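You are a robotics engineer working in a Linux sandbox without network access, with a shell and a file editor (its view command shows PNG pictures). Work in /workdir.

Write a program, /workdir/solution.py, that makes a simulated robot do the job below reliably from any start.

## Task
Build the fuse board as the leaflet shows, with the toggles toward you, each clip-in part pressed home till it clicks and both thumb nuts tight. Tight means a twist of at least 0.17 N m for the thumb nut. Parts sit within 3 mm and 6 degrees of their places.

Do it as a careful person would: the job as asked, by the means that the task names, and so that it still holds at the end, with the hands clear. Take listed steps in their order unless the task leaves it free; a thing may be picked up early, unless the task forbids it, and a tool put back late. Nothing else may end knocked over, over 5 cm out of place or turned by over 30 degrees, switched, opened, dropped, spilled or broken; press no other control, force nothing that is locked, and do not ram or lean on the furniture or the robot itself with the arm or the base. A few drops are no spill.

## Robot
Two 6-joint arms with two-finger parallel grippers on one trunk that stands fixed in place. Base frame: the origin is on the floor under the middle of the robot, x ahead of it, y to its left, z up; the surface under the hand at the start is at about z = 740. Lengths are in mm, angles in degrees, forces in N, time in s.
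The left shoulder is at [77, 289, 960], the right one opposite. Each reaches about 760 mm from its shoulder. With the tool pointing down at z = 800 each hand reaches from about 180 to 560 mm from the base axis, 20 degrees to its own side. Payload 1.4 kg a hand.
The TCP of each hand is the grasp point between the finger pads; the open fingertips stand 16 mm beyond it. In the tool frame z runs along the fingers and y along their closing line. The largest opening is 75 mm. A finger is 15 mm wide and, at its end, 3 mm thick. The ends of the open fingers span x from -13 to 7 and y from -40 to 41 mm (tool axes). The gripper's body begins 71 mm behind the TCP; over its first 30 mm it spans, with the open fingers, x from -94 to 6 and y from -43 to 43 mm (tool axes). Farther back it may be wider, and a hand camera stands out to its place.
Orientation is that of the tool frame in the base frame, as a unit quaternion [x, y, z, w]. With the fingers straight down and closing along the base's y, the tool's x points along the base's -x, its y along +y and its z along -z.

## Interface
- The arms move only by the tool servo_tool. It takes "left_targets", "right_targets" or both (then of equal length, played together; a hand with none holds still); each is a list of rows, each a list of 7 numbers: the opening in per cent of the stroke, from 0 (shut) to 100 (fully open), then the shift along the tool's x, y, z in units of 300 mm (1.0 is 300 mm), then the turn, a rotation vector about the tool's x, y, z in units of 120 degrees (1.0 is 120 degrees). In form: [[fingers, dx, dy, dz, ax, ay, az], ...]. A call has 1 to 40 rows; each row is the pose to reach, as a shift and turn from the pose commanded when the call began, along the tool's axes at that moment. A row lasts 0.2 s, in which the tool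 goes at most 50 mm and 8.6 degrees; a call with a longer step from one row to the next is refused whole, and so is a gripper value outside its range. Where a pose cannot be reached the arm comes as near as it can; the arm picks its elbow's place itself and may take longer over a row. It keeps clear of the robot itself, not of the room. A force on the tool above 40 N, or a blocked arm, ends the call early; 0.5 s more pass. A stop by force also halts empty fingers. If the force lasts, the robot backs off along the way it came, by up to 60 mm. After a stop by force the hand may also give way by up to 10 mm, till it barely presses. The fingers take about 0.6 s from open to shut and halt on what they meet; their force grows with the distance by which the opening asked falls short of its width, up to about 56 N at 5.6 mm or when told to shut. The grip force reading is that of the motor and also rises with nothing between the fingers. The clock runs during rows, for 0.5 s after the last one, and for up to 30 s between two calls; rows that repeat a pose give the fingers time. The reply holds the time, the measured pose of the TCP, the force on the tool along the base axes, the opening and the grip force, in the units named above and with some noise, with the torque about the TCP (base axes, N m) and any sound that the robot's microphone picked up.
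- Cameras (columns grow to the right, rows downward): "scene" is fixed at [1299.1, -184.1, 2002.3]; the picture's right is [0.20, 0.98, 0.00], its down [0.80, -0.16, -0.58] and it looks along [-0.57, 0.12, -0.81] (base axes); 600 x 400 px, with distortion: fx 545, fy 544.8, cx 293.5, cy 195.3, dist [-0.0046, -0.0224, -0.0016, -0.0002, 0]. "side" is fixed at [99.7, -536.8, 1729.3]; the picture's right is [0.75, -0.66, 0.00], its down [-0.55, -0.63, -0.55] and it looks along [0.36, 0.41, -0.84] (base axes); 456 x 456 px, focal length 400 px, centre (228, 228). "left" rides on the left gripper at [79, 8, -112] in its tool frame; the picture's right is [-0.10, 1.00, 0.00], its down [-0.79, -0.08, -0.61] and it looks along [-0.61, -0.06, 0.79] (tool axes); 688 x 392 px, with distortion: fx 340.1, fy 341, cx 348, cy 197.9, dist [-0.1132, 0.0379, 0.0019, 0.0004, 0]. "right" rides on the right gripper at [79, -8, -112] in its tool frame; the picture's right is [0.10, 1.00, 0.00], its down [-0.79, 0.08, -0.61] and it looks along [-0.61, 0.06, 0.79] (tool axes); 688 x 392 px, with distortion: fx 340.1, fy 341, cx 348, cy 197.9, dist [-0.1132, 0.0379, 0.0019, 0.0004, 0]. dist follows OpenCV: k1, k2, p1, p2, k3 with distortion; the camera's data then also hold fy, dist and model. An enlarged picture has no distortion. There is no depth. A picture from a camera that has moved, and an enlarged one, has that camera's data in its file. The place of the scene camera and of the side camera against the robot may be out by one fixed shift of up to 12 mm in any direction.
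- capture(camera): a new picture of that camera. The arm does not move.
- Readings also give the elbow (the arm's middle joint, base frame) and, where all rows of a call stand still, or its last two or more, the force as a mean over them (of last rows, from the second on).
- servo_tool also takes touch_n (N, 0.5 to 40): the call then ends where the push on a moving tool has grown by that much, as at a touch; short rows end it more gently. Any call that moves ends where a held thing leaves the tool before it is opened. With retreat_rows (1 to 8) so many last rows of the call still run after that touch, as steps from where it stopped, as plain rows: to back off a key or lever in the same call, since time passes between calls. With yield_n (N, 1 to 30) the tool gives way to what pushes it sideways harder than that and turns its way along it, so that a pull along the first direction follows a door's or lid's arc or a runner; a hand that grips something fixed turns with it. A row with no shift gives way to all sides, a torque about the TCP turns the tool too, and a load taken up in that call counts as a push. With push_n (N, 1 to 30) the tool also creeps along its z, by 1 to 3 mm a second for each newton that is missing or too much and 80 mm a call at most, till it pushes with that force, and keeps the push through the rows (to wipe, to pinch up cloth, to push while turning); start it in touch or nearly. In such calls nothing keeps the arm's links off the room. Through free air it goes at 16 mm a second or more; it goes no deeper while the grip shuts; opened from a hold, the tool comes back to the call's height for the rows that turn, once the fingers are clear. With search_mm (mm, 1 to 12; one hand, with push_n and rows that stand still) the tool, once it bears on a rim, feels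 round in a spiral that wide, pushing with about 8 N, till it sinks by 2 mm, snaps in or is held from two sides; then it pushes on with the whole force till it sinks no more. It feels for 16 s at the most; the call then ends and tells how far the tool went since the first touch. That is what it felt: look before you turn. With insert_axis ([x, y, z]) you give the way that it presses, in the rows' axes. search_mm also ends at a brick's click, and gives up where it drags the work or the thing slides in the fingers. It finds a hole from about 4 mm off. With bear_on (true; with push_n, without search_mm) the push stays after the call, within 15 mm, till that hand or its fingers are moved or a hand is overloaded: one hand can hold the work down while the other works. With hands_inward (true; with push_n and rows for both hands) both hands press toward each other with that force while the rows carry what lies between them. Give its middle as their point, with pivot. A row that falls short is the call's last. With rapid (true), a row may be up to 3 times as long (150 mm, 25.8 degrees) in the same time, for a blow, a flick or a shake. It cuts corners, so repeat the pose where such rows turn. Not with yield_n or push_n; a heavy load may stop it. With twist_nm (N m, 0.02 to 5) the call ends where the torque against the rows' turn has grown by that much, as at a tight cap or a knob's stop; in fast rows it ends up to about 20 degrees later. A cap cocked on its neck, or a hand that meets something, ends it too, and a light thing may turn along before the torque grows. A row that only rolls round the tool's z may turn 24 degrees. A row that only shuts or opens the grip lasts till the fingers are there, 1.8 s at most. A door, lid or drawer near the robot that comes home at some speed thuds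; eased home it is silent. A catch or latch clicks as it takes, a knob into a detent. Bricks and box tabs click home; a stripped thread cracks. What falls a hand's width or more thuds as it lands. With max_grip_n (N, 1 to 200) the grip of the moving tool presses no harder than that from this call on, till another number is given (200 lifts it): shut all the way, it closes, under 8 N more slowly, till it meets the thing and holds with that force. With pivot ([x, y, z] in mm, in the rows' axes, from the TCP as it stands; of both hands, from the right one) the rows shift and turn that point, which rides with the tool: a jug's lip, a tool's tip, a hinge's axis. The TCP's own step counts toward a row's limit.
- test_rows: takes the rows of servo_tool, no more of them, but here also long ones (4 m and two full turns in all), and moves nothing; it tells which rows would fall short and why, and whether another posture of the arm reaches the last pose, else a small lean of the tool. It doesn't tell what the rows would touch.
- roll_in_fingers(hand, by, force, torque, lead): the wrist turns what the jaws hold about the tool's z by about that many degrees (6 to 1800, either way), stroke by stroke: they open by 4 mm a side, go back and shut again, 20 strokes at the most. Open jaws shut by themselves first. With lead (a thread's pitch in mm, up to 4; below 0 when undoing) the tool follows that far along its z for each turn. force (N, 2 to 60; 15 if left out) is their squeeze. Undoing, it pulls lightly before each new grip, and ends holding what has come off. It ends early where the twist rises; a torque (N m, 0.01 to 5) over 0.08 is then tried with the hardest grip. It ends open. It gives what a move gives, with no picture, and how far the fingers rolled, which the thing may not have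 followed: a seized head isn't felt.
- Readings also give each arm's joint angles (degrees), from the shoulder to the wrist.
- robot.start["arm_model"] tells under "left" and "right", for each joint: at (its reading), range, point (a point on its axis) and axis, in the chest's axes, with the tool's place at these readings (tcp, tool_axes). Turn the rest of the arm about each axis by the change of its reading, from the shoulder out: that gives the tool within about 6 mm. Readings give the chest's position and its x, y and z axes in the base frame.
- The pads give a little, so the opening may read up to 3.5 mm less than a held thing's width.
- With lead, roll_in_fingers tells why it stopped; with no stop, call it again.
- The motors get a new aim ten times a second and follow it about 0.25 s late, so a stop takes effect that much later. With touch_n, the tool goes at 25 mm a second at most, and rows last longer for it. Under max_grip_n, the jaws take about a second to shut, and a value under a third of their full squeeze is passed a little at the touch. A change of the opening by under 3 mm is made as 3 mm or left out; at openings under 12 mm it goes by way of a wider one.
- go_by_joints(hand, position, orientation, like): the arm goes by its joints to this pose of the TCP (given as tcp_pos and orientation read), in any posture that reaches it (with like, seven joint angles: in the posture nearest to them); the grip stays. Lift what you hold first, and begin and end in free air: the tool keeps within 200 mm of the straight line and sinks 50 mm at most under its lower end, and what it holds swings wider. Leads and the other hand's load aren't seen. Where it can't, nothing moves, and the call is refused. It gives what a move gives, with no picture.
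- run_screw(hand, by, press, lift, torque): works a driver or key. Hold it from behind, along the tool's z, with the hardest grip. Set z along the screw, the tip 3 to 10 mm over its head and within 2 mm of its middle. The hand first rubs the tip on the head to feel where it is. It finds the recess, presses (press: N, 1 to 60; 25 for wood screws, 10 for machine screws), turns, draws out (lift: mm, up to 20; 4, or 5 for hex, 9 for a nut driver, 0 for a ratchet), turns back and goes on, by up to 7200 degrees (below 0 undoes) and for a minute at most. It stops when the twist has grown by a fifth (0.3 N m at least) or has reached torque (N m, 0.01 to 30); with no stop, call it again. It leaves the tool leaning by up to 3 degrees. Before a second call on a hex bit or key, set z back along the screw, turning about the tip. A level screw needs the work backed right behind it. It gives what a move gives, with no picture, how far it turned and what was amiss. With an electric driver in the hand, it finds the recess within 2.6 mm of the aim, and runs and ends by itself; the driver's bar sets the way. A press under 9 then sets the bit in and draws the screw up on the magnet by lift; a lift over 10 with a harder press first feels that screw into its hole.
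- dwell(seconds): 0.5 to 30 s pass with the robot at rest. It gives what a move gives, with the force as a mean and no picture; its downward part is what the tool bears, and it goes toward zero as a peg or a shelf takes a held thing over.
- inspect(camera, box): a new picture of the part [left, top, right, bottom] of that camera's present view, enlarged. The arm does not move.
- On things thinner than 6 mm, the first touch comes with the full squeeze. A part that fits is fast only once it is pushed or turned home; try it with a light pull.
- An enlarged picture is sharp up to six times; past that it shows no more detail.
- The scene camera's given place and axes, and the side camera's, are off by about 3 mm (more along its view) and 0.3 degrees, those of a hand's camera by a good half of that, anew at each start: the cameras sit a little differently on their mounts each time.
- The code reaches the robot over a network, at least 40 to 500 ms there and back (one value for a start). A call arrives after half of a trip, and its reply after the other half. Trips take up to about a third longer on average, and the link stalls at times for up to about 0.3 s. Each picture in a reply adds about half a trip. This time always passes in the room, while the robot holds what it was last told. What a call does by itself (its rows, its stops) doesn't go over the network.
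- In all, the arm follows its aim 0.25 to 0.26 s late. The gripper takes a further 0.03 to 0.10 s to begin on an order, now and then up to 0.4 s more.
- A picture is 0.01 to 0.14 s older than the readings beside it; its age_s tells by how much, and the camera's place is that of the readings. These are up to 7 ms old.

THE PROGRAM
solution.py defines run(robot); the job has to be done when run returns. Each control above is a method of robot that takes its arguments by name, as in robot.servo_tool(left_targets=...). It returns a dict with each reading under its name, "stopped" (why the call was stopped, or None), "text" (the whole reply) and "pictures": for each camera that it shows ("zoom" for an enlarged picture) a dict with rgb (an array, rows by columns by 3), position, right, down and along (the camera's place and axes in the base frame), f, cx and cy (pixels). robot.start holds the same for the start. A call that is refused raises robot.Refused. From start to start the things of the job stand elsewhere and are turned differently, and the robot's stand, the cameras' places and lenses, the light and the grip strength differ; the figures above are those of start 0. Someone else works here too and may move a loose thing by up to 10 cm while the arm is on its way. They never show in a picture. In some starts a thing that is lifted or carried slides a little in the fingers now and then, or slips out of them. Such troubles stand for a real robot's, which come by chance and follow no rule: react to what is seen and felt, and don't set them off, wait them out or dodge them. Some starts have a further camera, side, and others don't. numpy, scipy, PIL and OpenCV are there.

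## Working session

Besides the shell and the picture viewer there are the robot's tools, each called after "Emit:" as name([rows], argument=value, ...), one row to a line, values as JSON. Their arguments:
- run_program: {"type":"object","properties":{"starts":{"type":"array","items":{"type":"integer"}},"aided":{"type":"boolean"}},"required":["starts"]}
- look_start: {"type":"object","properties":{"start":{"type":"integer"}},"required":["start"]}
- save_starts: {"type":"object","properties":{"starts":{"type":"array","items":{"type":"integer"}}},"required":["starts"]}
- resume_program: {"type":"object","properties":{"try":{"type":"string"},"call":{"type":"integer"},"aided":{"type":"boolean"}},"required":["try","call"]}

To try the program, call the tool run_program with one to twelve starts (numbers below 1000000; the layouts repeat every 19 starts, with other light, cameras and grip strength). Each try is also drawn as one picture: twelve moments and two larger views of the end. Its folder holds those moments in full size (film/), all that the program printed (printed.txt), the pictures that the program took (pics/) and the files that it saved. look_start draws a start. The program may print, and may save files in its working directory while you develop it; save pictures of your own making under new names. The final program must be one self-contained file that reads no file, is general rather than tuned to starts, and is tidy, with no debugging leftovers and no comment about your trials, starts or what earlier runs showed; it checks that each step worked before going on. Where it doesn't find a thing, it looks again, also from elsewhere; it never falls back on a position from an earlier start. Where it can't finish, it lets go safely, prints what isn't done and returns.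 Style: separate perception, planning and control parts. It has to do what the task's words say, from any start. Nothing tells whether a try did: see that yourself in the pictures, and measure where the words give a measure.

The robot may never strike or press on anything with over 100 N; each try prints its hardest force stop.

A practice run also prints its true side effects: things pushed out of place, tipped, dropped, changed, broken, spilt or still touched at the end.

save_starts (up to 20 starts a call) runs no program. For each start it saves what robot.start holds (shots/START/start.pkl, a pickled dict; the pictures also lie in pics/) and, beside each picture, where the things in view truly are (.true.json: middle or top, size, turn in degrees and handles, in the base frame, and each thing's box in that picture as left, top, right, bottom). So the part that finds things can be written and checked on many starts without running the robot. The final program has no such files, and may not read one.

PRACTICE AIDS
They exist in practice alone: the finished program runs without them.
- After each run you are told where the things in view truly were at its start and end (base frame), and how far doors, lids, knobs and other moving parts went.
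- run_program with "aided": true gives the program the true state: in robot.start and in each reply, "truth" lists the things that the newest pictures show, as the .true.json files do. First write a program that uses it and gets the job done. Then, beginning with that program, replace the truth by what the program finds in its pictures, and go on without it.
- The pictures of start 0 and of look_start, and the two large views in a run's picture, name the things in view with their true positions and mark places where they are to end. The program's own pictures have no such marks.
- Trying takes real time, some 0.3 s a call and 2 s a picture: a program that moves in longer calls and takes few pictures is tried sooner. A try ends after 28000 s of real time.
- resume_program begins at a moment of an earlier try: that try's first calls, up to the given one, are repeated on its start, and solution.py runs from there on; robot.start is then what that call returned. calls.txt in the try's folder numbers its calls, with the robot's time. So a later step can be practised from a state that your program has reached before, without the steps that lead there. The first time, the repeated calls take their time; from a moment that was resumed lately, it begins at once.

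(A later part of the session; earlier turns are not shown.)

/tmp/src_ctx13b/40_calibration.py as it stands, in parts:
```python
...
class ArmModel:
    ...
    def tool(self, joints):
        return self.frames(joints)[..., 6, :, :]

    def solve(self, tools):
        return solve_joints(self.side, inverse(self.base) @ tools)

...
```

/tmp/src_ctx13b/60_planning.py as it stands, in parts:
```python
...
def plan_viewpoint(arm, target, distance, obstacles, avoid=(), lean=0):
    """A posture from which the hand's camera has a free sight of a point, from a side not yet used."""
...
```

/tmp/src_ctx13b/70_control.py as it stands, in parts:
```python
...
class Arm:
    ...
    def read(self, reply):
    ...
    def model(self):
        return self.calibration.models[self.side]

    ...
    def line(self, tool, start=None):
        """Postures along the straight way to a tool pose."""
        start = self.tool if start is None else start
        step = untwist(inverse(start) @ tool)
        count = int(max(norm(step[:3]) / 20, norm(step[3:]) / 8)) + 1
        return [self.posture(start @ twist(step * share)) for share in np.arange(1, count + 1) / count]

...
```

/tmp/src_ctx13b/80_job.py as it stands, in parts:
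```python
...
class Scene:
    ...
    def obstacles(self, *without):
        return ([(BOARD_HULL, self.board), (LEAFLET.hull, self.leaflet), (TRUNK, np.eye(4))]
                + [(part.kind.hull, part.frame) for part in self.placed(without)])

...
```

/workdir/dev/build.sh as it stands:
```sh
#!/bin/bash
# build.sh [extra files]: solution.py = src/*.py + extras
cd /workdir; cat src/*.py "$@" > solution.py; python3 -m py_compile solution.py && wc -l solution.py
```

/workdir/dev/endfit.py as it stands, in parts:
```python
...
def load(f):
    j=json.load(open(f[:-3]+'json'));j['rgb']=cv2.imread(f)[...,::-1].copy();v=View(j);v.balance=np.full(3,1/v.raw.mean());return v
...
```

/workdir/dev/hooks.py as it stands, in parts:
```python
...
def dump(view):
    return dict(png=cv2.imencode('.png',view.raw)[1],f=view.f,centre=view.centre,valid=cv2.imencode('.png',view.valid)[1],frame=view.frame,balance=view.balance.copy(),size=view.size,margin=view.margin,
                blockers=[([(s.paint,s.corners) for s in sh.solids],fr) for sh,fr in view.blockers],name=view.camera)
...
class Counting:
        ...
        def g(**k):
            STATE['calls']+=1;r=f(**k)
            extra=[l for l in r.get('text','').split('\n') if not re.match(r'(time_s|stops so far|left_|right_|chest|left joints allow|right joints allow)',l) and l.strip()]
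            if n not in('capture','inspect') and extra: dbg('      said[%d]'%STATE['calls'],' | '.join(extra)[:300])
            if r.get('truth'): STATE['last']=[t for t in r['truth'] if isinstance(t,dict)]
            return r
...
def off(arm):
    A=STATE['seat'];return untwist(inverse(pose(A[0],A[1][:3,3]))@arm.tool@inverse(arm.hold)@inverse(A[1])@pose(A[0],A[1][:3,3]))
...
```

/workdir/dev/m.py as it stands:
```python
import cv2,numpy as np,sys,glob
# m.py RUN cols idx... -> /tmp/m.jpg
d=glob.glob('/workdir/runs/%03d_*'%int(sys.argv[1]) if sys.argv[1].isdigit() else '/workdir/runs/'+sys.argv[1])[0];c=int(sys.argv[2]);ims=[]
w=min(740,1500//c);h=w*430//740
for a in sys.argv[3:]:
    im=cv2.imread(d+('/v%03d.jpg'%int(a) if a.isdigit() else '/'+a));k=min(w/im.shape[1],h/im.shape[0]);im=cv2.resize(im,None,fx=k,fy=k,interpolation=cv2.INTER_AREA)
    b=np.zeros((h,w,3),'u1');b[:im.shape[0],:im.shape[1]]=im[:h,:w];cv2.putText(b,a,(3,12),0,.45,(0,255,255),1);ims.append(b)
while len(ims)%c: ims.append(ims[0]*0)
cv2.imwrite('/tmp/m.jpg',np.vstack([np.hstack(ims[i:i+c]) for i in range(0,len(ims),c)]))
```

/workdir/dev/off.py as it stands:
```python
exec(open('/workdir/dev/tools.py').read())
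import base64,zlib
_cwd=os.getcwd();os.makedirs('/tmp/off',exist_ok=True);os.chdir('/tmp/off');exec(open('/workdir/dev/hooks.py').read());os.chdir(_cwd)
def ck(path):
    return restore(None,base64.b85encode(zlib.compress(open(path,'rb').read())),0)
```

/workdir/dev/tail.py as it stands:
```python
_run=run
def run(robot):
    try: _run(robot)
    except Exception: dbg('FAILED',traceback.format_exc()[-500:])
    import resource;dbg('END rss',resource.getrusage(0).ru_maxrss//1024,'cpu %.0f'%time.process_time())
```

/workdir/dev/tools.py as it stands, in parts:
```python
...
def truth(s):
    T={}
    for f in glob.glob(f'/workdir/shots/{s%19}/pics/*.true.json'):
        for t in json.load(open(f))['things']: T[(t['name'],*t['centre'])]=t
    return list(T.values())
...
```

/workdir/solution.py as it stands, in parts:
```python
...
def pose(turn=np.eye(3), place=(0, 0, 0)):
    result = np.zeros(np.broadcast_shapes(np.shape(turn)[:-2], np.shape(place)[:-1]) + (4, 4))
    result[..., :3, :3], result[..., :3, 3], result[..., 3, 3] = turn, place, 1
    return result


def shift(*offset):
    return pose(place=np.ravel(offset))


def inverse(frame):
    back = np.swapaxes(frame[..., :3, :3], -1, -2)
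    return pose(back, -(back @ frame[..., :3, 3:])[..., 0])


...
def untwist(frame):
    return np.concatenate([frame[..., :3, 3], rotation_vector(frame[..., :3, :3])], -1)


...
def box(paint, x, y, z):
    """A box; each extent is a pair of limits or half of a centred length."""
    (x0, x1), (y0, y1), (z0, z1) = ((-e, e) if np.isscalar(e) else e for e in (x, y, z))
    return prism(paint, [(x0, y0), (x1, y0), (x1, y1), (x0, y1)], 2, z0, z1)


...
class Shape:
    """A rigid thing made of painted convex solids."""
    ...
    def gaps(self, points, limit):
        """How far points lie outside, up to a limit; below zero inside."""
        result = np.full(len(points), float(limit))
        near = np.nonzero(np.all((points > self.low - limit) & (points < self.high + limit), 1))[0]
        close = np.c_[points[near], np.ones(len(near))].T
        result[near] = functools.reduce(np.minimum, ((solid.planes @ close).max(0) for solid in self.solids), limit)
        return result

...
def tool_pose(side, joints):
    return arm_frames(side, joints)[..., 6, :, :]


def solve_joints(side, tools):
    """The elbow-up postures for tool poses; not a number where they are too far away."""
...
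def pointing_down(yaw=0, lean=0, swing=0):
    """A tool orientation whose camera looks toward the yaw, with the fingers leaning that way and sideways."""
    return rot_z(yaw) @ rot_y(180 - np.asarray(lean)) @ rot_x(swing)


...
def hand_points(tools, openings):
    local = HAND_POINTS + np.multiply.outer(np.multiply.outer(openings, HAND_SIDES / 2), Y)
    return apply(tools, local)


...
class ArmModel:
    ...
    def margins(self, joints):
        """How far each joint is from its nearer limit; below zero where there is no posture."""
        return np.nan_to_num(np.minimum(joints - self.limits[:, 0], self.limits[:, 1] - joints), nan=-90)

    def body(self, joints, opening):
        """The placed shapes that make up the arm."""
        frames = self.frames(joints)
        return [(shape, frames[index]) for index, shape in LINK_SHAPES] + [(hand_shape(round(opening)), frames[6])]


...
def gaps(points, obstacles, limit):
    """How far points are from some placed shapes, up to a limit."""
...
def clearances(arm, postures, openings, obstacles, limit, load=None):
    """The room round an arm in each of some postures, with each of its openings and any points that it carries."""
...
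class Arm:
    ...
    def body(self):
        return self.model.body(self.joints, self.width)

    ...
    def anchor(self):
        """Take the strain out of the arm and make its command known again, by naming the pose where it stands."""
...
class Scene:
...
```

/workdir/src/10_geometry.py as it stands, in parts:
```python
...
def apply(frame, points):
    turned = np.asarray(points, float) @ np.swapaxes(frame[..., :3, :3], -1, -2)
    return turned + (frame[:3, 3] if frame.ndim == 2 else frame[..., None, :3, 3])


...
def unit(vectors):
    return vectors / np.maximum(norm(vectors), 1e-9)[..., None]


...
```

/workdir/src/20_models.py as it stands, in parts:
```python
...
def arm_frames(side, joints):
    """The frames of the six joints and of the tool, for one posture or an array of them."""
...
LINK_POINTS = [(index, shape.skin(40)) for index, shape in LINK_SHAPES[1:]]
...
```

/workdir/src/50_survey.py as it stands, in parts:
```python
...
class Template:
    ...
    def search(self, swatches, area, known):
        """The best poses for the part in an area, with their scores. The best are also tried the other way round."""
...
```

```bash
cd /workdir; python3 - <<'E'
import re,os
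d='runs/063_start242/pics'
fs=sorted([f for f in os.listdir(d) if f.endswith('.png')],key=lambda f:int(f.split('_')[0]))
import json
for f in fs:
    n=int(f.split('_')[0])
    if 925<n<1160:
        j=json.load(open(d+'/'+f[:-4]+'.json'))
        if 'right' in f: print(f,[round(x) for x in j['position']],[round(x,2) for x in j['along']])
E
cat dev/exp12.py | head -40
```

```text
968_right.png [202, -375, 1141] [0.66, -0.22, -0.71]
971_right.png [222, -298, 1172] [0.76, 0.16, -0.63]
973_right.png [218, -209, 1171] [0.57, 0.52, -0.63]
979_right.png [350, -199, 1085] [0.29, -0.35, -0.89]
982_right.png [372, -412, 1083] [0.14, 0.44, -0.89]
984_right.png [336, -156, 1120] [0.77, -0.04, -0.64]
987_right.png [331, -421, 1096] [0.76, -0.22, -0.61]
989_right.png [208, -304, 1027] [0.23, -0.01, -0.97]
991_right.png [164, -121, 1025] [0.21, -0.73, -0.65]
996_right.png [218, -318, 947] [0.12, 0.04, -0.99]
998_right.png [207, -306, 1027] [0.22, 0.0, -0.97]
1000_right.png [165, -121, 1026] [0.21, -0.74, -0.64]
1030_right.png [202, -375, 1142] [0.66, -0.23, -0.71]
1033_right.png [221, -296, 1170] [0.76, 0.16, -0.63]
1035_right.png [215, -207, 1171] [0.58, 0.52, -0.63]
1041_right.png [350, -198, 1084] [0.28, -0.35, -0.89]
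1044_right.png [370, -410, 1086] [0.15, 0.43, -0.89]
1046_right.png [334, -155, 1121] [0.77, -0.05, -0.63]
1049_right.png [330, -420, 1098] [0.76, -0.22, -0.61]
1064_right.png [426, -419, 979] [0.85, -0.2, -0.48]
1066_right.png [432, -579, 899] [0.85, 0.43, -0.3]
1068_right.png [508, -275, 847] [0.59, -0.8, -0.08]
1109_right.png [200, -373, 1142] [0.67, -0.23, -0.71]
1112_right.png [221, -296, 1171] [0.76, 0.16, -0.64]
1114_right.png [215, -208, 1171] [0.58, 0.52, -0.63]
1120_right.png [350, -198, 1083] [0.28, -0.36, -0.89]
1123_right.png [369, -410, 1085] [0.14, 0.43, -0.89]
1125_right.png [334, -154, 1120] [0.78, -0.05, -0.63]
1128_right.png [329, -420, 1097] [0.77, -0.22, -0.6]
def run(robot):
    robot=Counting(robot)
    if 'BLOB' in globals(): scene=restore(robot,BLOB,CALLS)
    else: scene=Scene(robot);scene.calibrate();scene.take_stock();checkpoint(scene)
    job=Job(scene)
    if -1 in STEPS: job.fetch_early()
    for i,(kind,seat) in enumerate(ASSEMBLY):
        if i in STEPS: job.install(kind,seat)
    checkpoint(scene)
    for arm in scene.arms: scene.park(arm)
```

```bash
cd /workdir; python3 dev/m.py 063_start242 2 pics/989_right.png pics/991_right.png pics/996_right.png pics/1064_right.png
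```

```text
(no output)
```

View /tmp/m.jpg

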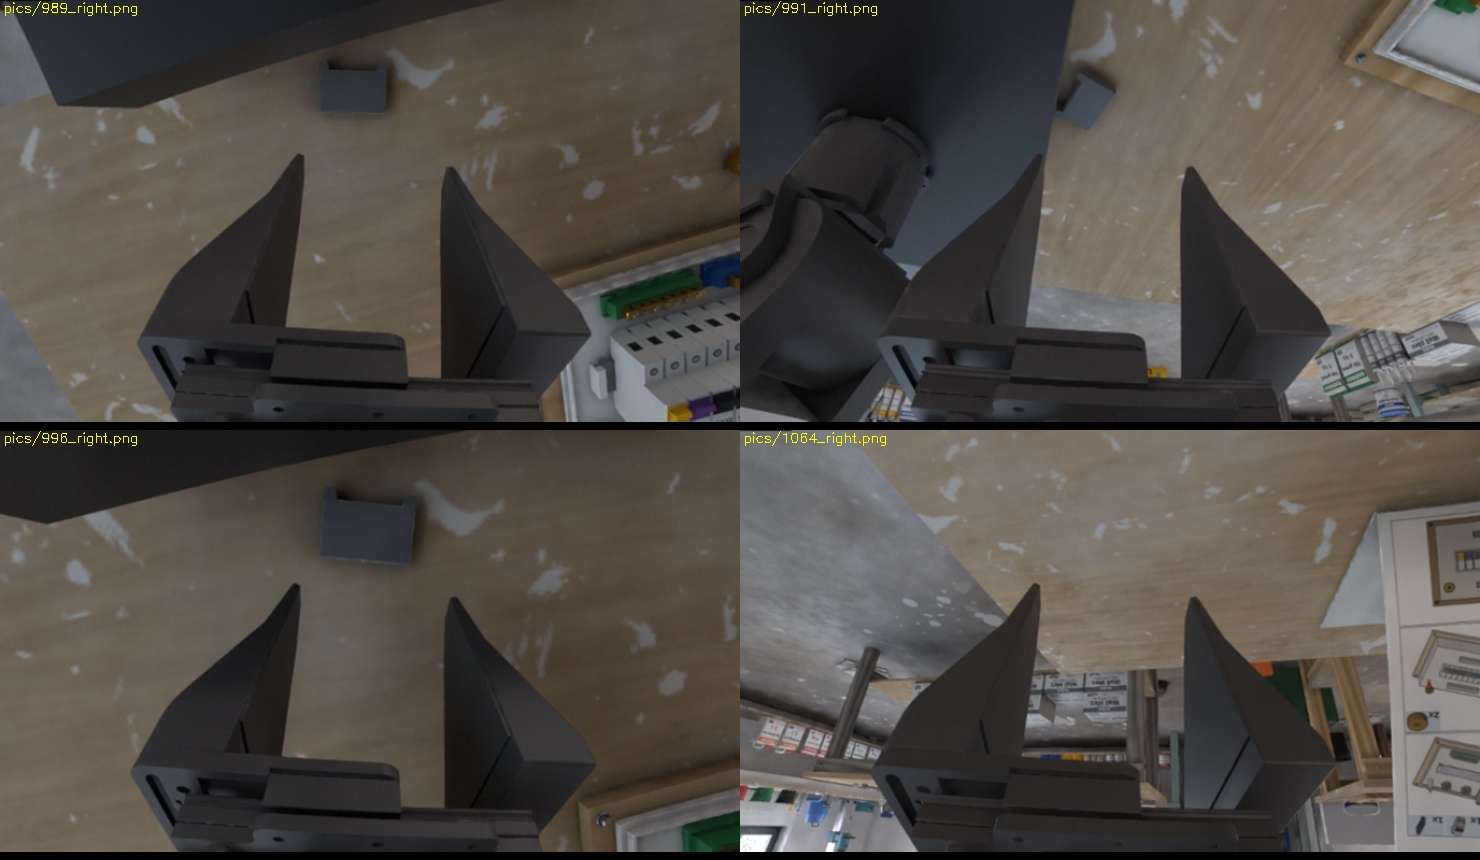

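```bash
cd /workdir; ls shots | tr '\n' ' '; echo; cat > /tmp/ortho.py <<'E'
import cv2,json,numpy as np,glob,sys
ims=[]
for s in sys.argv[1:]:
    f=glob.glob('/workdir/shots/%s/**/*scene.png'%s,recursive=True)[0];j=json.load(open(f[:-4]+'.json'));im=cv2.imread(f)
    t=json.load(open(f[:-4]+'.true.json'))
    R=np.array([j['right'],j['down'],j['along']]);p=np.array(j['position'])
    xs=np.arange(0,640,2.);ys=np.arange(750,-750,-2.)
    P=np.stack(np.broadcast_arrays(xs[::-1,None],ys[None],740.),-1)
    c=(P-p)@R.T;K=np.array([[j['f'],0,j['cx']],[0,j.get('fy',j['f']),j['cy']],[0,0,1]])
    uv=cv2.projectPoints(c.reshape(-1,3),np.zeros(3),np.zeros(3),K,np.array(j.get('dist',[0]*5),float))[0].reshape(*P.shape[:2],2).astype('f4')
    o=cv2.remap(im,uv[...,0],uv[...,1],cv2.INTER_LINEAR)
    for x in (100,200,300): cv2.line(o,(0,int((638-x)/2)),(o.shape[1],int((638-x)/2)),(0,255,255),1)
    cv2.putText(o,s,(4,16),0,.6,(0,0,255),2);ims.append(o)
cv2.imwrite('/tmp/m.jpg',np.vstack([np.hstack(ims[i:i+2]) for i in range(0,len(ims),2)]))
E
python3 /tmp/ortho.py 0 3 7 14 5 10; ls runs/061_start204/*.pkl | sort -t k -k2 -n | tr '\n' ' ' | sed 's#runs/061_start204/##g'; grep -n "area" src/50_survey.py src/55_fallen.py
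```

```text
0 1 10 11 12 13 14 15 16 17 18 2 20 21 22 23 24 25 26 27 28 29 3 30 31 32 33 34 35 36 37 38 4 40 5 6 7 8 9 
survey84.pkl ck84.pkl ck201.pkl ck218.pkl ck247.pkl ck269.pkl ck279.pkl ck307.pkl ck321.pkl ck345.pkl ck378.pkl ck408.pkl ck467.pkl ck488.pkl ck518.pkl ck539.pkl ck570.pkl ck590.pkl ck598.pkl ck617.pkl ck648.pkl ck658.pkl ck682.pkl ck694.pkl ck714.pkl ck751.pkl ck777.pkl ck786.pkl ck810.pkl ck845.pkl ck864.pkl ck874.pkl ck890.pkl ck904.pkl ck931.pkl ck944.pkl ck1091.pkl ck1106.pkl ck1276.pkl ck1290.pkl src/50_survey.py:120:    def seeds(self, swatches, area, known):
src/50_survey.py:125:            grid = table_grid(area, size / 1.5, middle[2])
src/50_survey.py:135:    def refine(self, swatches, places, area):
src/50_survey.py:141:            variants[..., :2] = np.clip(variants[..., :2], *area.T)
src/50_survey.py:147:    def search(self, swatches, area, known):
src/50_survey.py:148:        """The best poses for the part in an area, with their scores. The best are also tried the other way round."""
src/50_survey.py:149:        area = area + np.array([1, -1]) * min(self.kind.shape.radius / 2, 45)
src/50_survey.py:150:        places = self.seeds(swatches, area, known)
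src/50_survey.py:153:        places, scores = self.refine(swatches, places[best, np.argsort(-scores, 1)[best[:, 0], :3]].reshape(-1, 3), area)
src/50_survey.py:156:            places, scores = self.refine(swatches, np.vstack([places, *turned]), area)
src/50_survey.py:160:def table_grid(area, spacing, height):
src/50_survey.py:161:    return np.stack(np.meshgrid(*(np.arange(*limits, spacing) for limits in area), TABLE + height, indexing='ij'), -1)[:, :, 0]
src/50_survey.py:210:    def find(self, kind, area):
src/50_survey.py:211:        """The score and pose of the best match for a kind of part in an area."""
src/50_survey.py:213:        for score, frame in sorted((match for template in templates_of(kind) for match in template.search(self.swatches, area, self.known)),
src/50_survey.py:232:    def strange_spots(self, area):
src/50_survey.py:234:        grid = table_grid(area + [15, -10], 4, 5)
src/50_survey.py:240:    def find_all(self, kinds, area):
src/50_survey.py:247:                    matches[kind] = self.find(kind, area)
src/55_fallen.py:11:    """The heights of some placed shapes over an area of the table."""
src/55_fallen.py:13:    def __init__(self, things, area, cell):
src/55_fallen.py:14:        self.origin, self.cell = area[:, 0] - cell, cell
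src/55_fallen.py:15:        self.grid = table_grid(area + [-cell, 2 * cell], cell, 0)
src/55_fallen.py:28:    def __init__(self, view, known, area):
src/55_fallen.py:35:        beyond = (owner < 0) & np.any((ground < area[:, 0]) | (ground > area[:, 1] + (100, 0)), -1)
src/55_fallen.py:71:    def __init__(self, kind, views, known, area):
src/55_fallen.py:72:        self.kind, self.known, self.area = kind, known, area
src/55_fallen.py:73:        self.surprises = [Surprise(view, known, area) for view in views]
src/55_fallen.py:75:        self.relief = Relief(known, area, 3)
```

View /tmp/m.jpg

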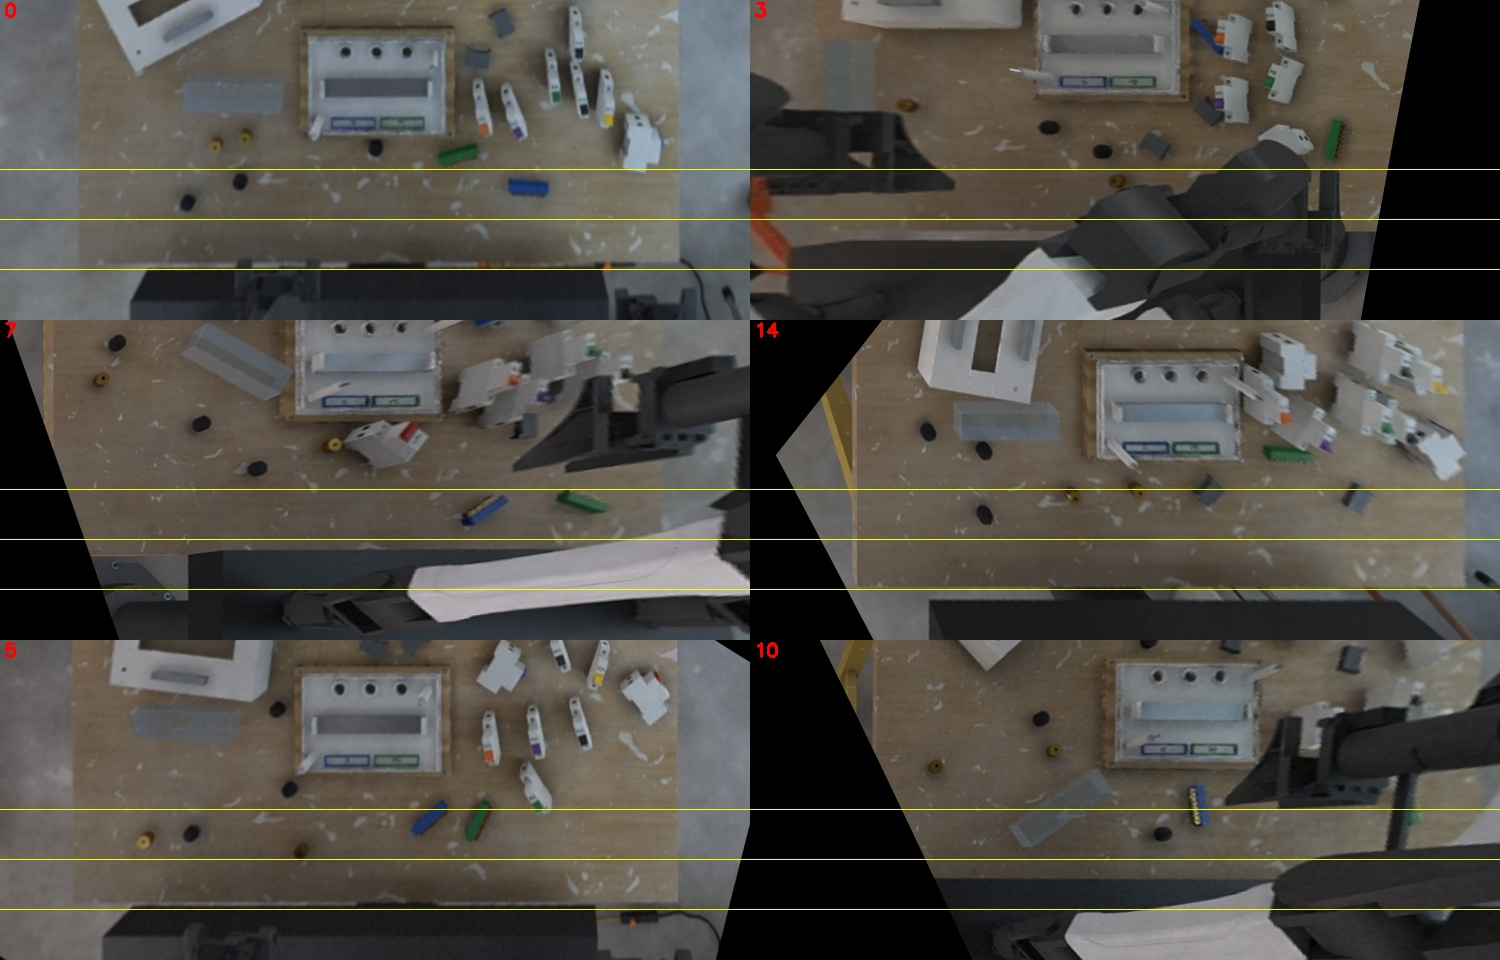

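```bash
cd /workdir; cat > /tmp/t1.py <<'E'
exec(open('/workdir/dev/off.py').read())
import json
def ray(n,u,v):
    j=json.load(open('/workdir/runs/063_start242/pics/%d_right.json'%n));K=np.array([[j['f'],0,j['cx']],[0,j.get('fy',j['f']),j['cy']],[0,0,1]])
    q=cv2.undistortPoints(np.array([[[u*688/740,v*688/740]]],float),K,np.array(j['dist']))[0,0]
    return np.array(j['position']),unit(np.r_[q,1]@np.array([j['right'],j['down'],j['along']]))
def tri(rs):
    A=sum(np.eye(3)-np.outer(d,d) for p,d in rs);b=sum((np.eye(3)-np.outer(d,d))@p for p,d in rs);return np.linalg.solve(A,b)
print('stop',tri([ray(989,354,90),ray(996,369,527-430),ray(991,1088-740,102)]))
print('low corner',tri([ray(989,140,107),ray(996,47,523-430)]))
for n,u,v in ((989,58,105),(989,140,107),(989,500,0),(996,47,93),(996,440,0),(991,1075-740,0),(991,1040-740,250)):
    p,d=ray(n,u,v);print(n,u,v,[(p+d*(z-p[2])/d[2]).round() for z in (760,800,840,880,900)])
sc=ck('/workdir/runs/061_start204/ck864.pkl');arm=sc.arms[1]
sc.parts=[p for p in sc.parts if p.seated]
eyes=[]
for i in range(5):
    q=plan_viewpoint(arm,np.array([195,-302,755.]),270,sc.obstacles(),eyes);T=arm.model.tool(q);eyes.append((T@arm.model.mount)[:3,3]);print(q.round(),T[:3,3].round(),eyes[-1].round());arm.motors=q
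E
python3 /tmp/t1.py; python3 -c "
import pickle;s=pickle.load(open('/workdir/shots/0/start.pkl','rb'));print([j['range'] for j in s['arm_model']['right']['joints']] if 'joints' in s['arm_model']['right'] else s['arm_model']['right'])" | cut -c1-600; grep -l test_rows dev/*.py; grep -h -o "said.*out of reach.*" runs/06[012]*/dbg.txt | cut -c1-300 | sed 's/said\[[0-9]*\]//' | sed 's/[0-9.-]\+/N/g' | sort | uniq -c | sort -rn | head
```

```text
stop [ 182.6 -300.1  749.2]
low corner [ 166.  -426.4  806.7]
989 58 105 [array([ 139., -510.,  760.]), array([ 149., -479.,  800.]), array([ 159., -448.,  840.]), array([ 170., -417.,  880.]), array([ 175., -402.,  900.])]
989 140 107 [array([ 156., -451.,  760.]), array([ 163., -429.,  800.]), array([ 171., -407.,  840.]), array([ 179., -385.,  880.]), array([ 183., -374.,  900.])]
989 500 0 [array([ 144., -185.,  760.]), array([ 153., -203.,  800.]), array([ 163., -221.,  840.]), array([ 173., -239.,  880.]), array([ 177., -247.,  900.])]
996 47 93 [array([ 150., -464.,  760.]), array([ 165., -433.,  800.]), array([ 179., -402.,  840.]), array([ 194., -370.,  880.]), array([ 201., -355.,  900.])]
996 440 0 [array([ 140., -259.,  760.]), array([ 156., -271.,  800.]), array([ 173., -284.,  840.]), array([ 190., -297.,  880.]), array([ 198., -303.,  900.])]
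991 335 0 [array([ 155., -216.,  760.]), array([ 157., -202.,  800.]), array([ 158., -187.,  840.]), array([ 159., -173.,  880.]), array([ 160., -166.,  900.])]
991 300 250 [array([ 181., -524.,  760.]), array([ 179., -463.,  800.]), array([ 176., -402.,  840.]), array([ 174., -341.,  880.]), array([ 172., -311.,  900.])]
[ -2. -28. 134.  75.  90.  99.] [ 211. -262.  943.] [ 218. -185. 1055.]
[  0. -32. 136.  77.  90. -79.] [ 179. -342.  943.] [ 172. -419. 1055.]
[  -1.  -32.  136.   77.   90. -100.] [ 194. -345.  943.] [ 214. -420. 1055.]
[ 27. -25. 134.  75. 101. 108.] [ 190. -221.  931.] [ 167. -125. 1023.]
[  5. -53. 144.  78.  91.   6.] [ 114. -293.  931.] [  16. -299. 1023.]
{'at': [-35.31, 5.5, 0.0, 98.3, 77.0, 90.57, -34.52], 'range': [[-148.0, 173.0], [-88.0, 118.0], [0.0, 0.0], [2.0, 175.0], [-88.0, 88.0], [2.0, 178.0], [-118.0, 118.0]], 'point': [[60.0, -300.0, -40.9], [76.3, -311.5, 0.0], [76.3, -311.5, 0.0], [97.0, -326.2, 262.8], [302.8, -472.0, 262.6], [334.2, -494.2, 188.1], [301.4, -471.4, 153.3]], 'axis': [[0.0, 0.0, 1.0], [0.578, 0.816, 0.0], [0.0, 0.0, 0.0], [0.578, 0.816, 0.0], [0.578, 0.816, 0.0], [-0.816, 0.5779, 0.0139], [-0.0171, -0.0001, -0.9999]], 'slides': [False, False, False, False, False, False, False], 'tcp': [255.1, -470.8, 23.1], 'tool_
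dev/exp1.py
      2  left hand out of reach, approached as far as the arm can: row N (row N: the arm can't take that pose from this posture; short by N mm and N degrees)
      1  left hand out of reach, approached as far as the arm can: row N (row N: the arm would meet the other arm; short by N mm and N degrees)
```

```bash
cd /workdir; grep -n test_rows dev/exp1.py | cut -c1-300; cat > dev/exp30.py <<'E'
def run(robot):
    robot=Counting(robot);scene=Scene(robot);arm=scene.arms[1];arm.anchor()
    T0=tool_pose(-1,arm.aim);rng=np.random.default_rng(0);out=[]
    trunk=Shape([box(DARK, (-200, 167), 455, (803, 885)), box(DARK, (-100, 60), 50, (890, 1700))])
    while len(out)<330:
        T=pose(pointing_down(rng.uniform(-110,110),rng.uniform(-65,30),rng.uniform(-15,15)),(rng.uniform(90,240),rng.uniform(-520,-80),rng.choice([rng.uniform(755,790),rng.uniform(800,1000)])))
        q=solve_joints(-1,T)
        if not arm.model.margins(q).min()>2: continue
        arm.model.base=np.eye(4);c=clearances(arm,q[None],[50],[(trunk,np.eye(4))],60)[0]
        pts=hand_points(T,50);g=gaps(pts,[(trunk,np.eye(4))],80).min();own=gaps(pts,arm.model.body(q,50)[:2],120).min()
        if c<-4 or (g>45 and own>70): continue
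        via=tool_pose(-1,(q+arm.aim)/2-[0,10,0,0,0,0])
        rows=[]
        for P in (via,shift(-50*T[:3,2])@T,T):
            s=untwist(inverse(T0)@P);rows.append([66,*(s[:3]/300),*(s[3:]/120)])
        try: t=robot.robot.test_rows(right_targets=rows)['text']
        except robot.Refused as e: t='refused '+str(e)
        out.append((T,q,c,g,own,t))
    pickle.dump(out,open('probe.pkl','wb'))
E
echo "VERB=0" > dev/blob.py; cp solution.py /tmp/solution_063.py; dev/build.sh dev/hooks.py dev/exp30.py dev/blob.py dev/tail.py
```

```text
35:    r=robot.test_rows(left_targets=[[100,0,1.5,0,0,0,0]]);print(r['text'],r.keys())
3032 solution.py
```

Emit:
run_program(starts=[14], aided=true)

```text
start 14: the program ran to its end; ended at 57 s after 331 calls; force stops 0; side effects: none; picture: runs/064_start14/film.png
truly, at the start (base frame, mm): fuse board hood middle [671.0, 312.0, 772.0], turned -10.0 degrees; red toggle main switch middle [580.0, -283.0, 758.0], turned -88.0 degrees; blue toggle safety switch middle [420.0, -555.0, 758.0], turned -53.0 degrees; green toggle breaker middle [502.0, -398.0, 776.0], turned -97.0 degrees; orange toggle breaker middle [521.0, -212.0, 776.0], turned -89.0 degrees; black toggle breaker middle [484.0, -441.0, 776.0], turned -93.0 degrees; black toggle breaker middle [604.0, -434.0, 776.0], turned -100.0 degrees; purple toggle breaker middle [470.0, -290.0, 776.0], turned -117.0 degrees; yellow toggle breaker middle [577.0, -492.0, 776.0], turned -85.0 degrees; end stop middle [301.0, -432.0, 745.0], turned 59.0 degrees; end stop middle [317.0, -139.0, 745.0], turned -136.0 degrees; blue terminal bar middle [803.0, -370.0, 747.0], turned 140.0 degrees; green terminal bar middle [387.0, -292.0, 747.0], turned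 -95.0 degrees; cable grommet middle [399.0, 303.0, 752.0], turned 0.0 degrees; cable grommet middle [436.0, 412.0, 752.0], turned -1.0 degrees; cable grommet middle [274.0, 302.0, 752.0], turned 154.0 degrees
truly, at the end (base frame, mm): fuse board hood middle [671.0, 312.0, 772.0], turned -10.0 degrees; red toggle main switch middle [580.0, -283.0, 758.0], turned -88.0 degrees; blue toggle safety switch middle [420.0, -555.0, 758.0], turned -53.0 degrees; green toggle breaker middle [502.0, -398.0, 776.0], turned -97.0 degrees; orange toggle breaker middle [521.0, -212.0, 776.0], turned -89.0 degrees; black toggle breaker middle [484.0, -441.0, 776.0], turned -93.0 degrees; black toggle breaker middle [604.0, -434.0, 776.0], turned -100.0 degrees; purple toggle breaker middle [470.0, -290.0, 776.0], turned -117.0 degrees; yellow toggle breaker middle [577.0, -492.0, 776.0], turned -85.0 degrees; end stop middle [301.0, -432.0, 745.0], turned 59.0 degrees; end stop middle [317.0, -139.0, 745.0], turned -136.0 degrees; blue terminal bar middle [803.0, -370.0, 747.0], turned 140.0 degrees; green terminal bar middle [387.0, -292.0, 747.0], turned -95.0 degrees; cable grommet middle [399.0, 303.0, 752.0], turned 0.0 degrees; cable grommet middle [436.0, 412.0, 752.0], turned -1.0 degrees; cable grommet middle [274.0, 302.0, 752.0], turned 154.0 degrees
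```

```bash
cd /workdir; cat > /tmp/t2.py <<'E'
import pickle,re,collections,numpy as np
np.set_printoptions(precision=0,suppress=True,linewidth=200)
o=pickle.load(open('/workdir/runs/064_start14/probe.pkl','rb'))
print(collections.Counter(re.sub('[0-9.-]+','N',x[5])[:170] for x in o).most_common(8))
bad=[x for x in o if 'row 3' in x[5] or 'rows 2' in x[5] or ', 3' in x[5] or 'rows 1' in x[5]]
ok=[x for x in o if 'short' not in x[5] or 'no row' in x[5].lower()]
print(len(bad),len(ok))
for x in sorted(bad,key=lambda x:-min(x[2],x[4]-20))[:14]: print('bad',x[0][:3,3],x[1],'%.0f %.0f %.0f'%x[2:5],x[5][-110:].replace('\n',' '))
for x in sorted(ok,key=lambda x:x[3])[:6]+sorted(ok,key=lambda x:x[4])[:6]: print('ok',x[0][:3,3],x[1],'%.0f %.0f %.0f'%x[2:5])
E
python3 /tmp/t2.py
```

```text
[('every row is in reach', 209), ('right hand would fall short: row N (row N: joint N at its end (N is at the shoulder); short by N mm and N degrees; another posture of the arm reaches the last pose)', 55), ("right hand would fall short: row N (row N: the arm would meet the robot's body; short by N mm and N degrees; no clear posture reaches the last pose from here; it does wit", 24), ("right hand would fall short: row N, N (row N: the arm would meet the robot's body; short by N mm and N degrees; no clear posture reaches the last pose from here)", 12), ('right hand would fall short: row N, N (row N: joint N at its end (N is at the shoulder); short by N mm and N degrees; no clear posture reaches the last pose from here)', 6), ('right hand would fall short: row N, N (row N: the arm would meet the other arm; short by N mm and N degrees; no clear posture reaches the last pose from here; it does wit', 6), ('right hand would fall short: row N, N (row N: joint N at its end (N is at the shoulder); short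 by N mm and N degrees; no clear posture reaches the last pose from here; it', 4), ("right hand would fall short: row N (row N: the arm would meet the robot's body; short by N mm and N degrees; no clear posture reaches the last pose from here)", 3)]
62 209
bad [ 226. -173.  937.] [ 52.  19. 105.  84. 100. -33.] 38 38 64 aches the last pose from here; it does with the tool turned by [0.0, -26.0, 14.0] degrees about the base axes)
bad [208. -99. 877.] [ 44.  18. 111.  63.  86.  41.] 31 31 101 aches the last pose from here; it does with the tool turned by [10.0, 11.0, -3.0] degrees about the base axes)
bad [222. -99. 872.] [52. 29. 99. 71. 97. 25.] 28 33 94 aches the last pose from here; it does with the tool turned by [26.0, 13.0, -8.0] degrees about the base axes)
bad [ 223. -136.  819.] [ 46.  29. 113.  56.  89.  -8.] 22 27 89 eaches the last pose from here; it does with the tool turned by [8.0, 12.0, -5.0] degrees about the base axes)
bad [ 214. -124.  833.] [ 50.  21. 118.  53. 100.  32.] 18 24 92 eaches the last pose from here; it does with the tool turned by [6.0, 13.0, -4.0] degrees about the base axes)
bad [229. -89. 784.] [ 48.  38. 106.  52.  90.  17.] 9 16 120 eaches the last pose from here; it does with the tool turned by [13.0, 7.0, -4.0] degrees about the base axes)
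bad [ 194. -330.  788.] [-23.  48. 116.  64.  86.  17.] 6 6 65 ches the last pose from here; it does with the tool turned by [-14.0, 15.0, 22.0] degrees about the base axes)
bad [ 223. -124.  884.] [  3.  12. 153.  25.  28.  85.] 5 9 52 reaches the last pose from here; it does with the tool turned by [1.0, 7.0, 13.0] degrees about the base axes)
bad [ 199. -209.  906.] [ 55.  20. 117.  78. 108. -12.] 5 5 33 aches the last pose from here; it does with the tool turned by [-4.0, -11.0, 9.0] degrees about the base axes)
bad [ 204. -149.  815.] [  4.  46. 128.  52.  43.  37.] 4 4 63 eaches the last pose from here; it does with the tool turned by [-4.0, 6.0, 13.0] degrees about the base axes)
bad [ 190. -436.  780.] [ -8.  38. 134.  40. 122. -49.] 3 4 62 uld meet the robot's body; short by 29.0 mm and 0.0 degrees; no clear posture reaches the last pose from here)
bad [ 187. -342.  787.] [-21.  32. 130.  50.  92.  17.] 3 3 31 uld meet the robot's body; short by 23.0 mm and 0.0 degrees; no clear posture reaches the last pose from here)
bad [ 223. -195.  762.] [ 41.  21. 139.  29.  87. -54.] 2 7 63 aches the last pose from here; it does with the tool turned by [-11.0, 10.0, 1.0] degrees about the base axes)
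bad [ 216. -336.  763.] [-23.  15. 148.  26.  93.  61.] 2 9 51 eaches the last pose from here; it does with the tool turned by [-2.0, 15.0, 0.0] degrees about the base axes)
ok [ 139. -493.  880.] [-37.  30. 117.  72. 121. -35.] -3 -2 64
ok [ 183. -168.  864.] [ 55. -11. 141.  47. 109.  47.] -3 -1 21
ok [ 186. -470.  894.] [-26.  29. 112.  76. 118. -29.] -1 -1 61
ok [ 154. -449.  910.] [-11.  25. 131.  74. 131. -34.] -2 1 38
ok [ 170. -422.  783.] [-50.  49. 110.  65.  85. -10.] -1 1 77
ok [ 191. -380.  892.] [-15.   4. 128.  68.  95. -42.] 1 1 34
ok [ 196. -380.  853.] [-28. -15. 147.  42.  87. -19.] 9 12 -25
ok [ 176. -256.  937.] [ 14. -55. 145.  64.  75. -41.] 32 32 -15
ok [ 113. -152.  931.] [ 74. -32. 138.  58.  90. -14.] 20 24 -12
ok [ 154. -409.  929.] [-50. -38. 141.  60.  81. -35.] 26 26 -11
ok [ 226. -230.  912.] [ 27. -22. 137.  53. 101.  25.] 46 48 -9
ok [ 222. -359.  969.] [-30. -42. 136.  57.  83.  11.] 60 62 -5
```

```bash
cd /workdir; cat > /tmp/t3.py <<'E'
exec(open('/workdir/dev/off.py').read())
np.set_printoptions(precision=0,suppress=True,linewidth=200)
o=pickle.load(open('/workdir/runs/064_start14/probe.pkl','rb'))
bad=[x for x in o if "robot's body" in x[5] and re.search(r'short: row (\d, )*3',x[5])];ok=[x for x in o if 'every row' in x[5]]
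print(len(bad),len(ok))
def pts(x):
    fr=arm_frames(-1,x[1]);return np.vstack([hand_points(x[0],50)]+[apply(fr[i],s) for i,s in LINK_POINTS[1:]])
for xf,zb,zt in ((167,803,885),(167,700,885),(172,700,890),(180,790,890),(190,790,900)):
    tr=[(Shape([box(DARK,(-200,xf),455,(zb,zt))]),np.eye(4))]
    b=np.sort([gaps(pts(x),tr,80).min() for x in bad]);k=np.sort([gaps(pts(x),tr,80).min() for x in ok]);print((xf,zb,zt),'bad',b[::-1][:22],'ok',k[:14])
tr=[(Shape([box(DARK,(-200,167),455,(803,885))]),np.eye(4))]
for x in sorted(bad,key=lambda x:-gaps(pts(x),tr,80).min())[:16]:
    p=pts(x);g=gaps(p,tr,80);print(x[0][:3,3],x[1],'%.0f'%g.min(),p[g.argmin()],re.search(r'row [\d, ]+',x[5])[0],re.search(r'short by \S+',x[5])[0],x[5][-60:-28] if 'another' in x[5] else '')
print([ (x[1],x[5][24:90]) for x in o if 'joint' in x[5]][:4])
E
python3 /tmp/t3.py
```

```text
45 209
(167, 803, 885) bad [55. 46. 43. 42. 39. 34. 27. 22. 19. 17. 17. 16. 15. 15. 12.  9.  9.  9.  9.  8.  8.  7.] ok [-2. -1. -1.  1.  1.  1.  2.  3.  3.  3.  3.  3.  4.  4.]
(167, 700, 885) bad [55. 46. 43. 42. 39. 34. 27. 22. 19. 17. 17. 16. 15. 15.  9.  9.  9.  9.  9.  8.  8.  7.] ok [-26. -15. -12.  -6.  -5.  -2.  -1.  -1.   1.   1.   1.   1.   2.   3.]
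(172, 700, 890) bad [50. 41. 38. 37. 34. 29. 22. 17. 14. 12. 12. 11. 10. 10.  4.  4.  4.  4.  4.  3.  3.  2.] ok [-28. -20. -17. -10.  -6.  -6.  -5.  -4.  -4.  -4.  -4.  -3.  -3.  -2.]
(180, 790, 890) bad [50. 37. 35. 34. 30. 29. 22. 17. 14. 12. 12. 11. 10. 10.  3.  3.  2.  1. -0. -1. -1. -2.] ok [-12.  -9.  -9.  -8.  -7.  -7.  -7.  -6.  -6.  -6.  -6.  -6.  -6.  -5.]
(190, 790, 900) bad [ 40.  27.  25.  24.  20.  19.  12.   7.   4.   2.   2.   1.  -0.  -0.  -7.  -7.  -8.  -9.  -9. -10. -11. -11.] ok [-22. -19. -18. -17. -17. -16. -16. -16. -16. -16. -15. -15. -14. -14.]
[ 215. -417.  977.] [ 15. -43. 153.  61. 138. -98.] 55 [ 136. -337.  940.] row 2, 3  short by 10.0 0 degrees; another posture of th
[ 228. -290.  933.] [ 11. -43. 145.  50.  95.  -8.] 46 [ 213. -265.  930.] row 3  short by 48.0 
[ 239. -260.  859.] [ 15. -11. 142.  41.  92.  -1.] 43 [ 210. -218.  918.] row 3  short by 21.0 
[ 183. -182.  947.] [ 15. -39. 142.  68.  76. 100.] 42 [ 157. -186.  927.] row 3  short by 3.0 
[ 124. -275.  942.] [ 24. -65. 144.  77.  87. -14.] 39 [ 108. -253.  924.] row 2, 3  short by 40.0 
[ 145. -340.  942.] [-14. -63. 144.  78. 110.  72.] 34 [ 122. -343.  919.] row 2, 3  short by 18.0 
[ 151. -304.  936.] [-60. -33. 144.  79.  69.  26.] 27 [ 128. -305.  912.] row 2, 3  short by 26.0 
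[ 180. -429.  926.] [ -20.  -38.  147.   63.  105. -112.] 22 [ 152. -429.  907.] row 3  short by 45.0 
[ 148. -145.  958.] [ -5. -30. 160.  64.  32.  72.] 19 [ 107. -243.  904.] row 2, 3  short by 27.0 0 degrees; another posture of th
[  97. -207.  925.] [ 25. -30. 143.  81.  81.  80.] 17 [ 119. -196.  902.] row 2, 3  short by 69.0 
[  92. -339.  919.] [-45. -51. 146.  78.  90.  -7.] 17 [ 106. -315.  902.] row 2, 3  short by 34.0 
[ 137. -277.  920.] [ 56. -33. 144.  76.  99. -35.] 16 [ 110. -274.  901.] row 2, 3  short by 38.0 
[ 111. -223.  922.] [ -9. -42. 150.  78.  70.  39.] 15 [  94. -239.  900.] row 2, 3  short by 66.0 
[ 109. -329.  919.] [ 52. -28. 150.  83. 101. -34.] 15 [ 135. -332.  900.] row 2, 3  short by 51.0 
[ 185. -349.  788.] [ -6.  11. 148.  32. 101.  -5.] 12 [ 179. -377.  791.] row 2, 3  short by 8.0 0 degrees; another posture of th
[ 223. -124.  884.] [  3.  12. 153.  25.  28.  85.] 9 [ 176. -220.  832.] row 3  short by 18.0 
[(array([ 45.,  12., 125.,  78.,  67.,  13.]), 'ort: row 2 (row 2: joint 4 at its end (1 is at the shoulder); shor'), (array([ 23., -37., 142.,  83.,  62.,  96.]), 'ort: row 2, 3 (row 2: joint 4 at its end (1 is at the shoulder); s'), (array([-74.,  -7., 121.,  85.,  63.,  32.]), 'ort: row 2 (row 2: joint 4 at its end (1 is at the shoulder); shor'), (array([ 73.,  10., 123.,  79., 100., -31.]), 'ort: row 2 (row 2: joint 4 at its end (1 is at the shoulder); shor')]
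```

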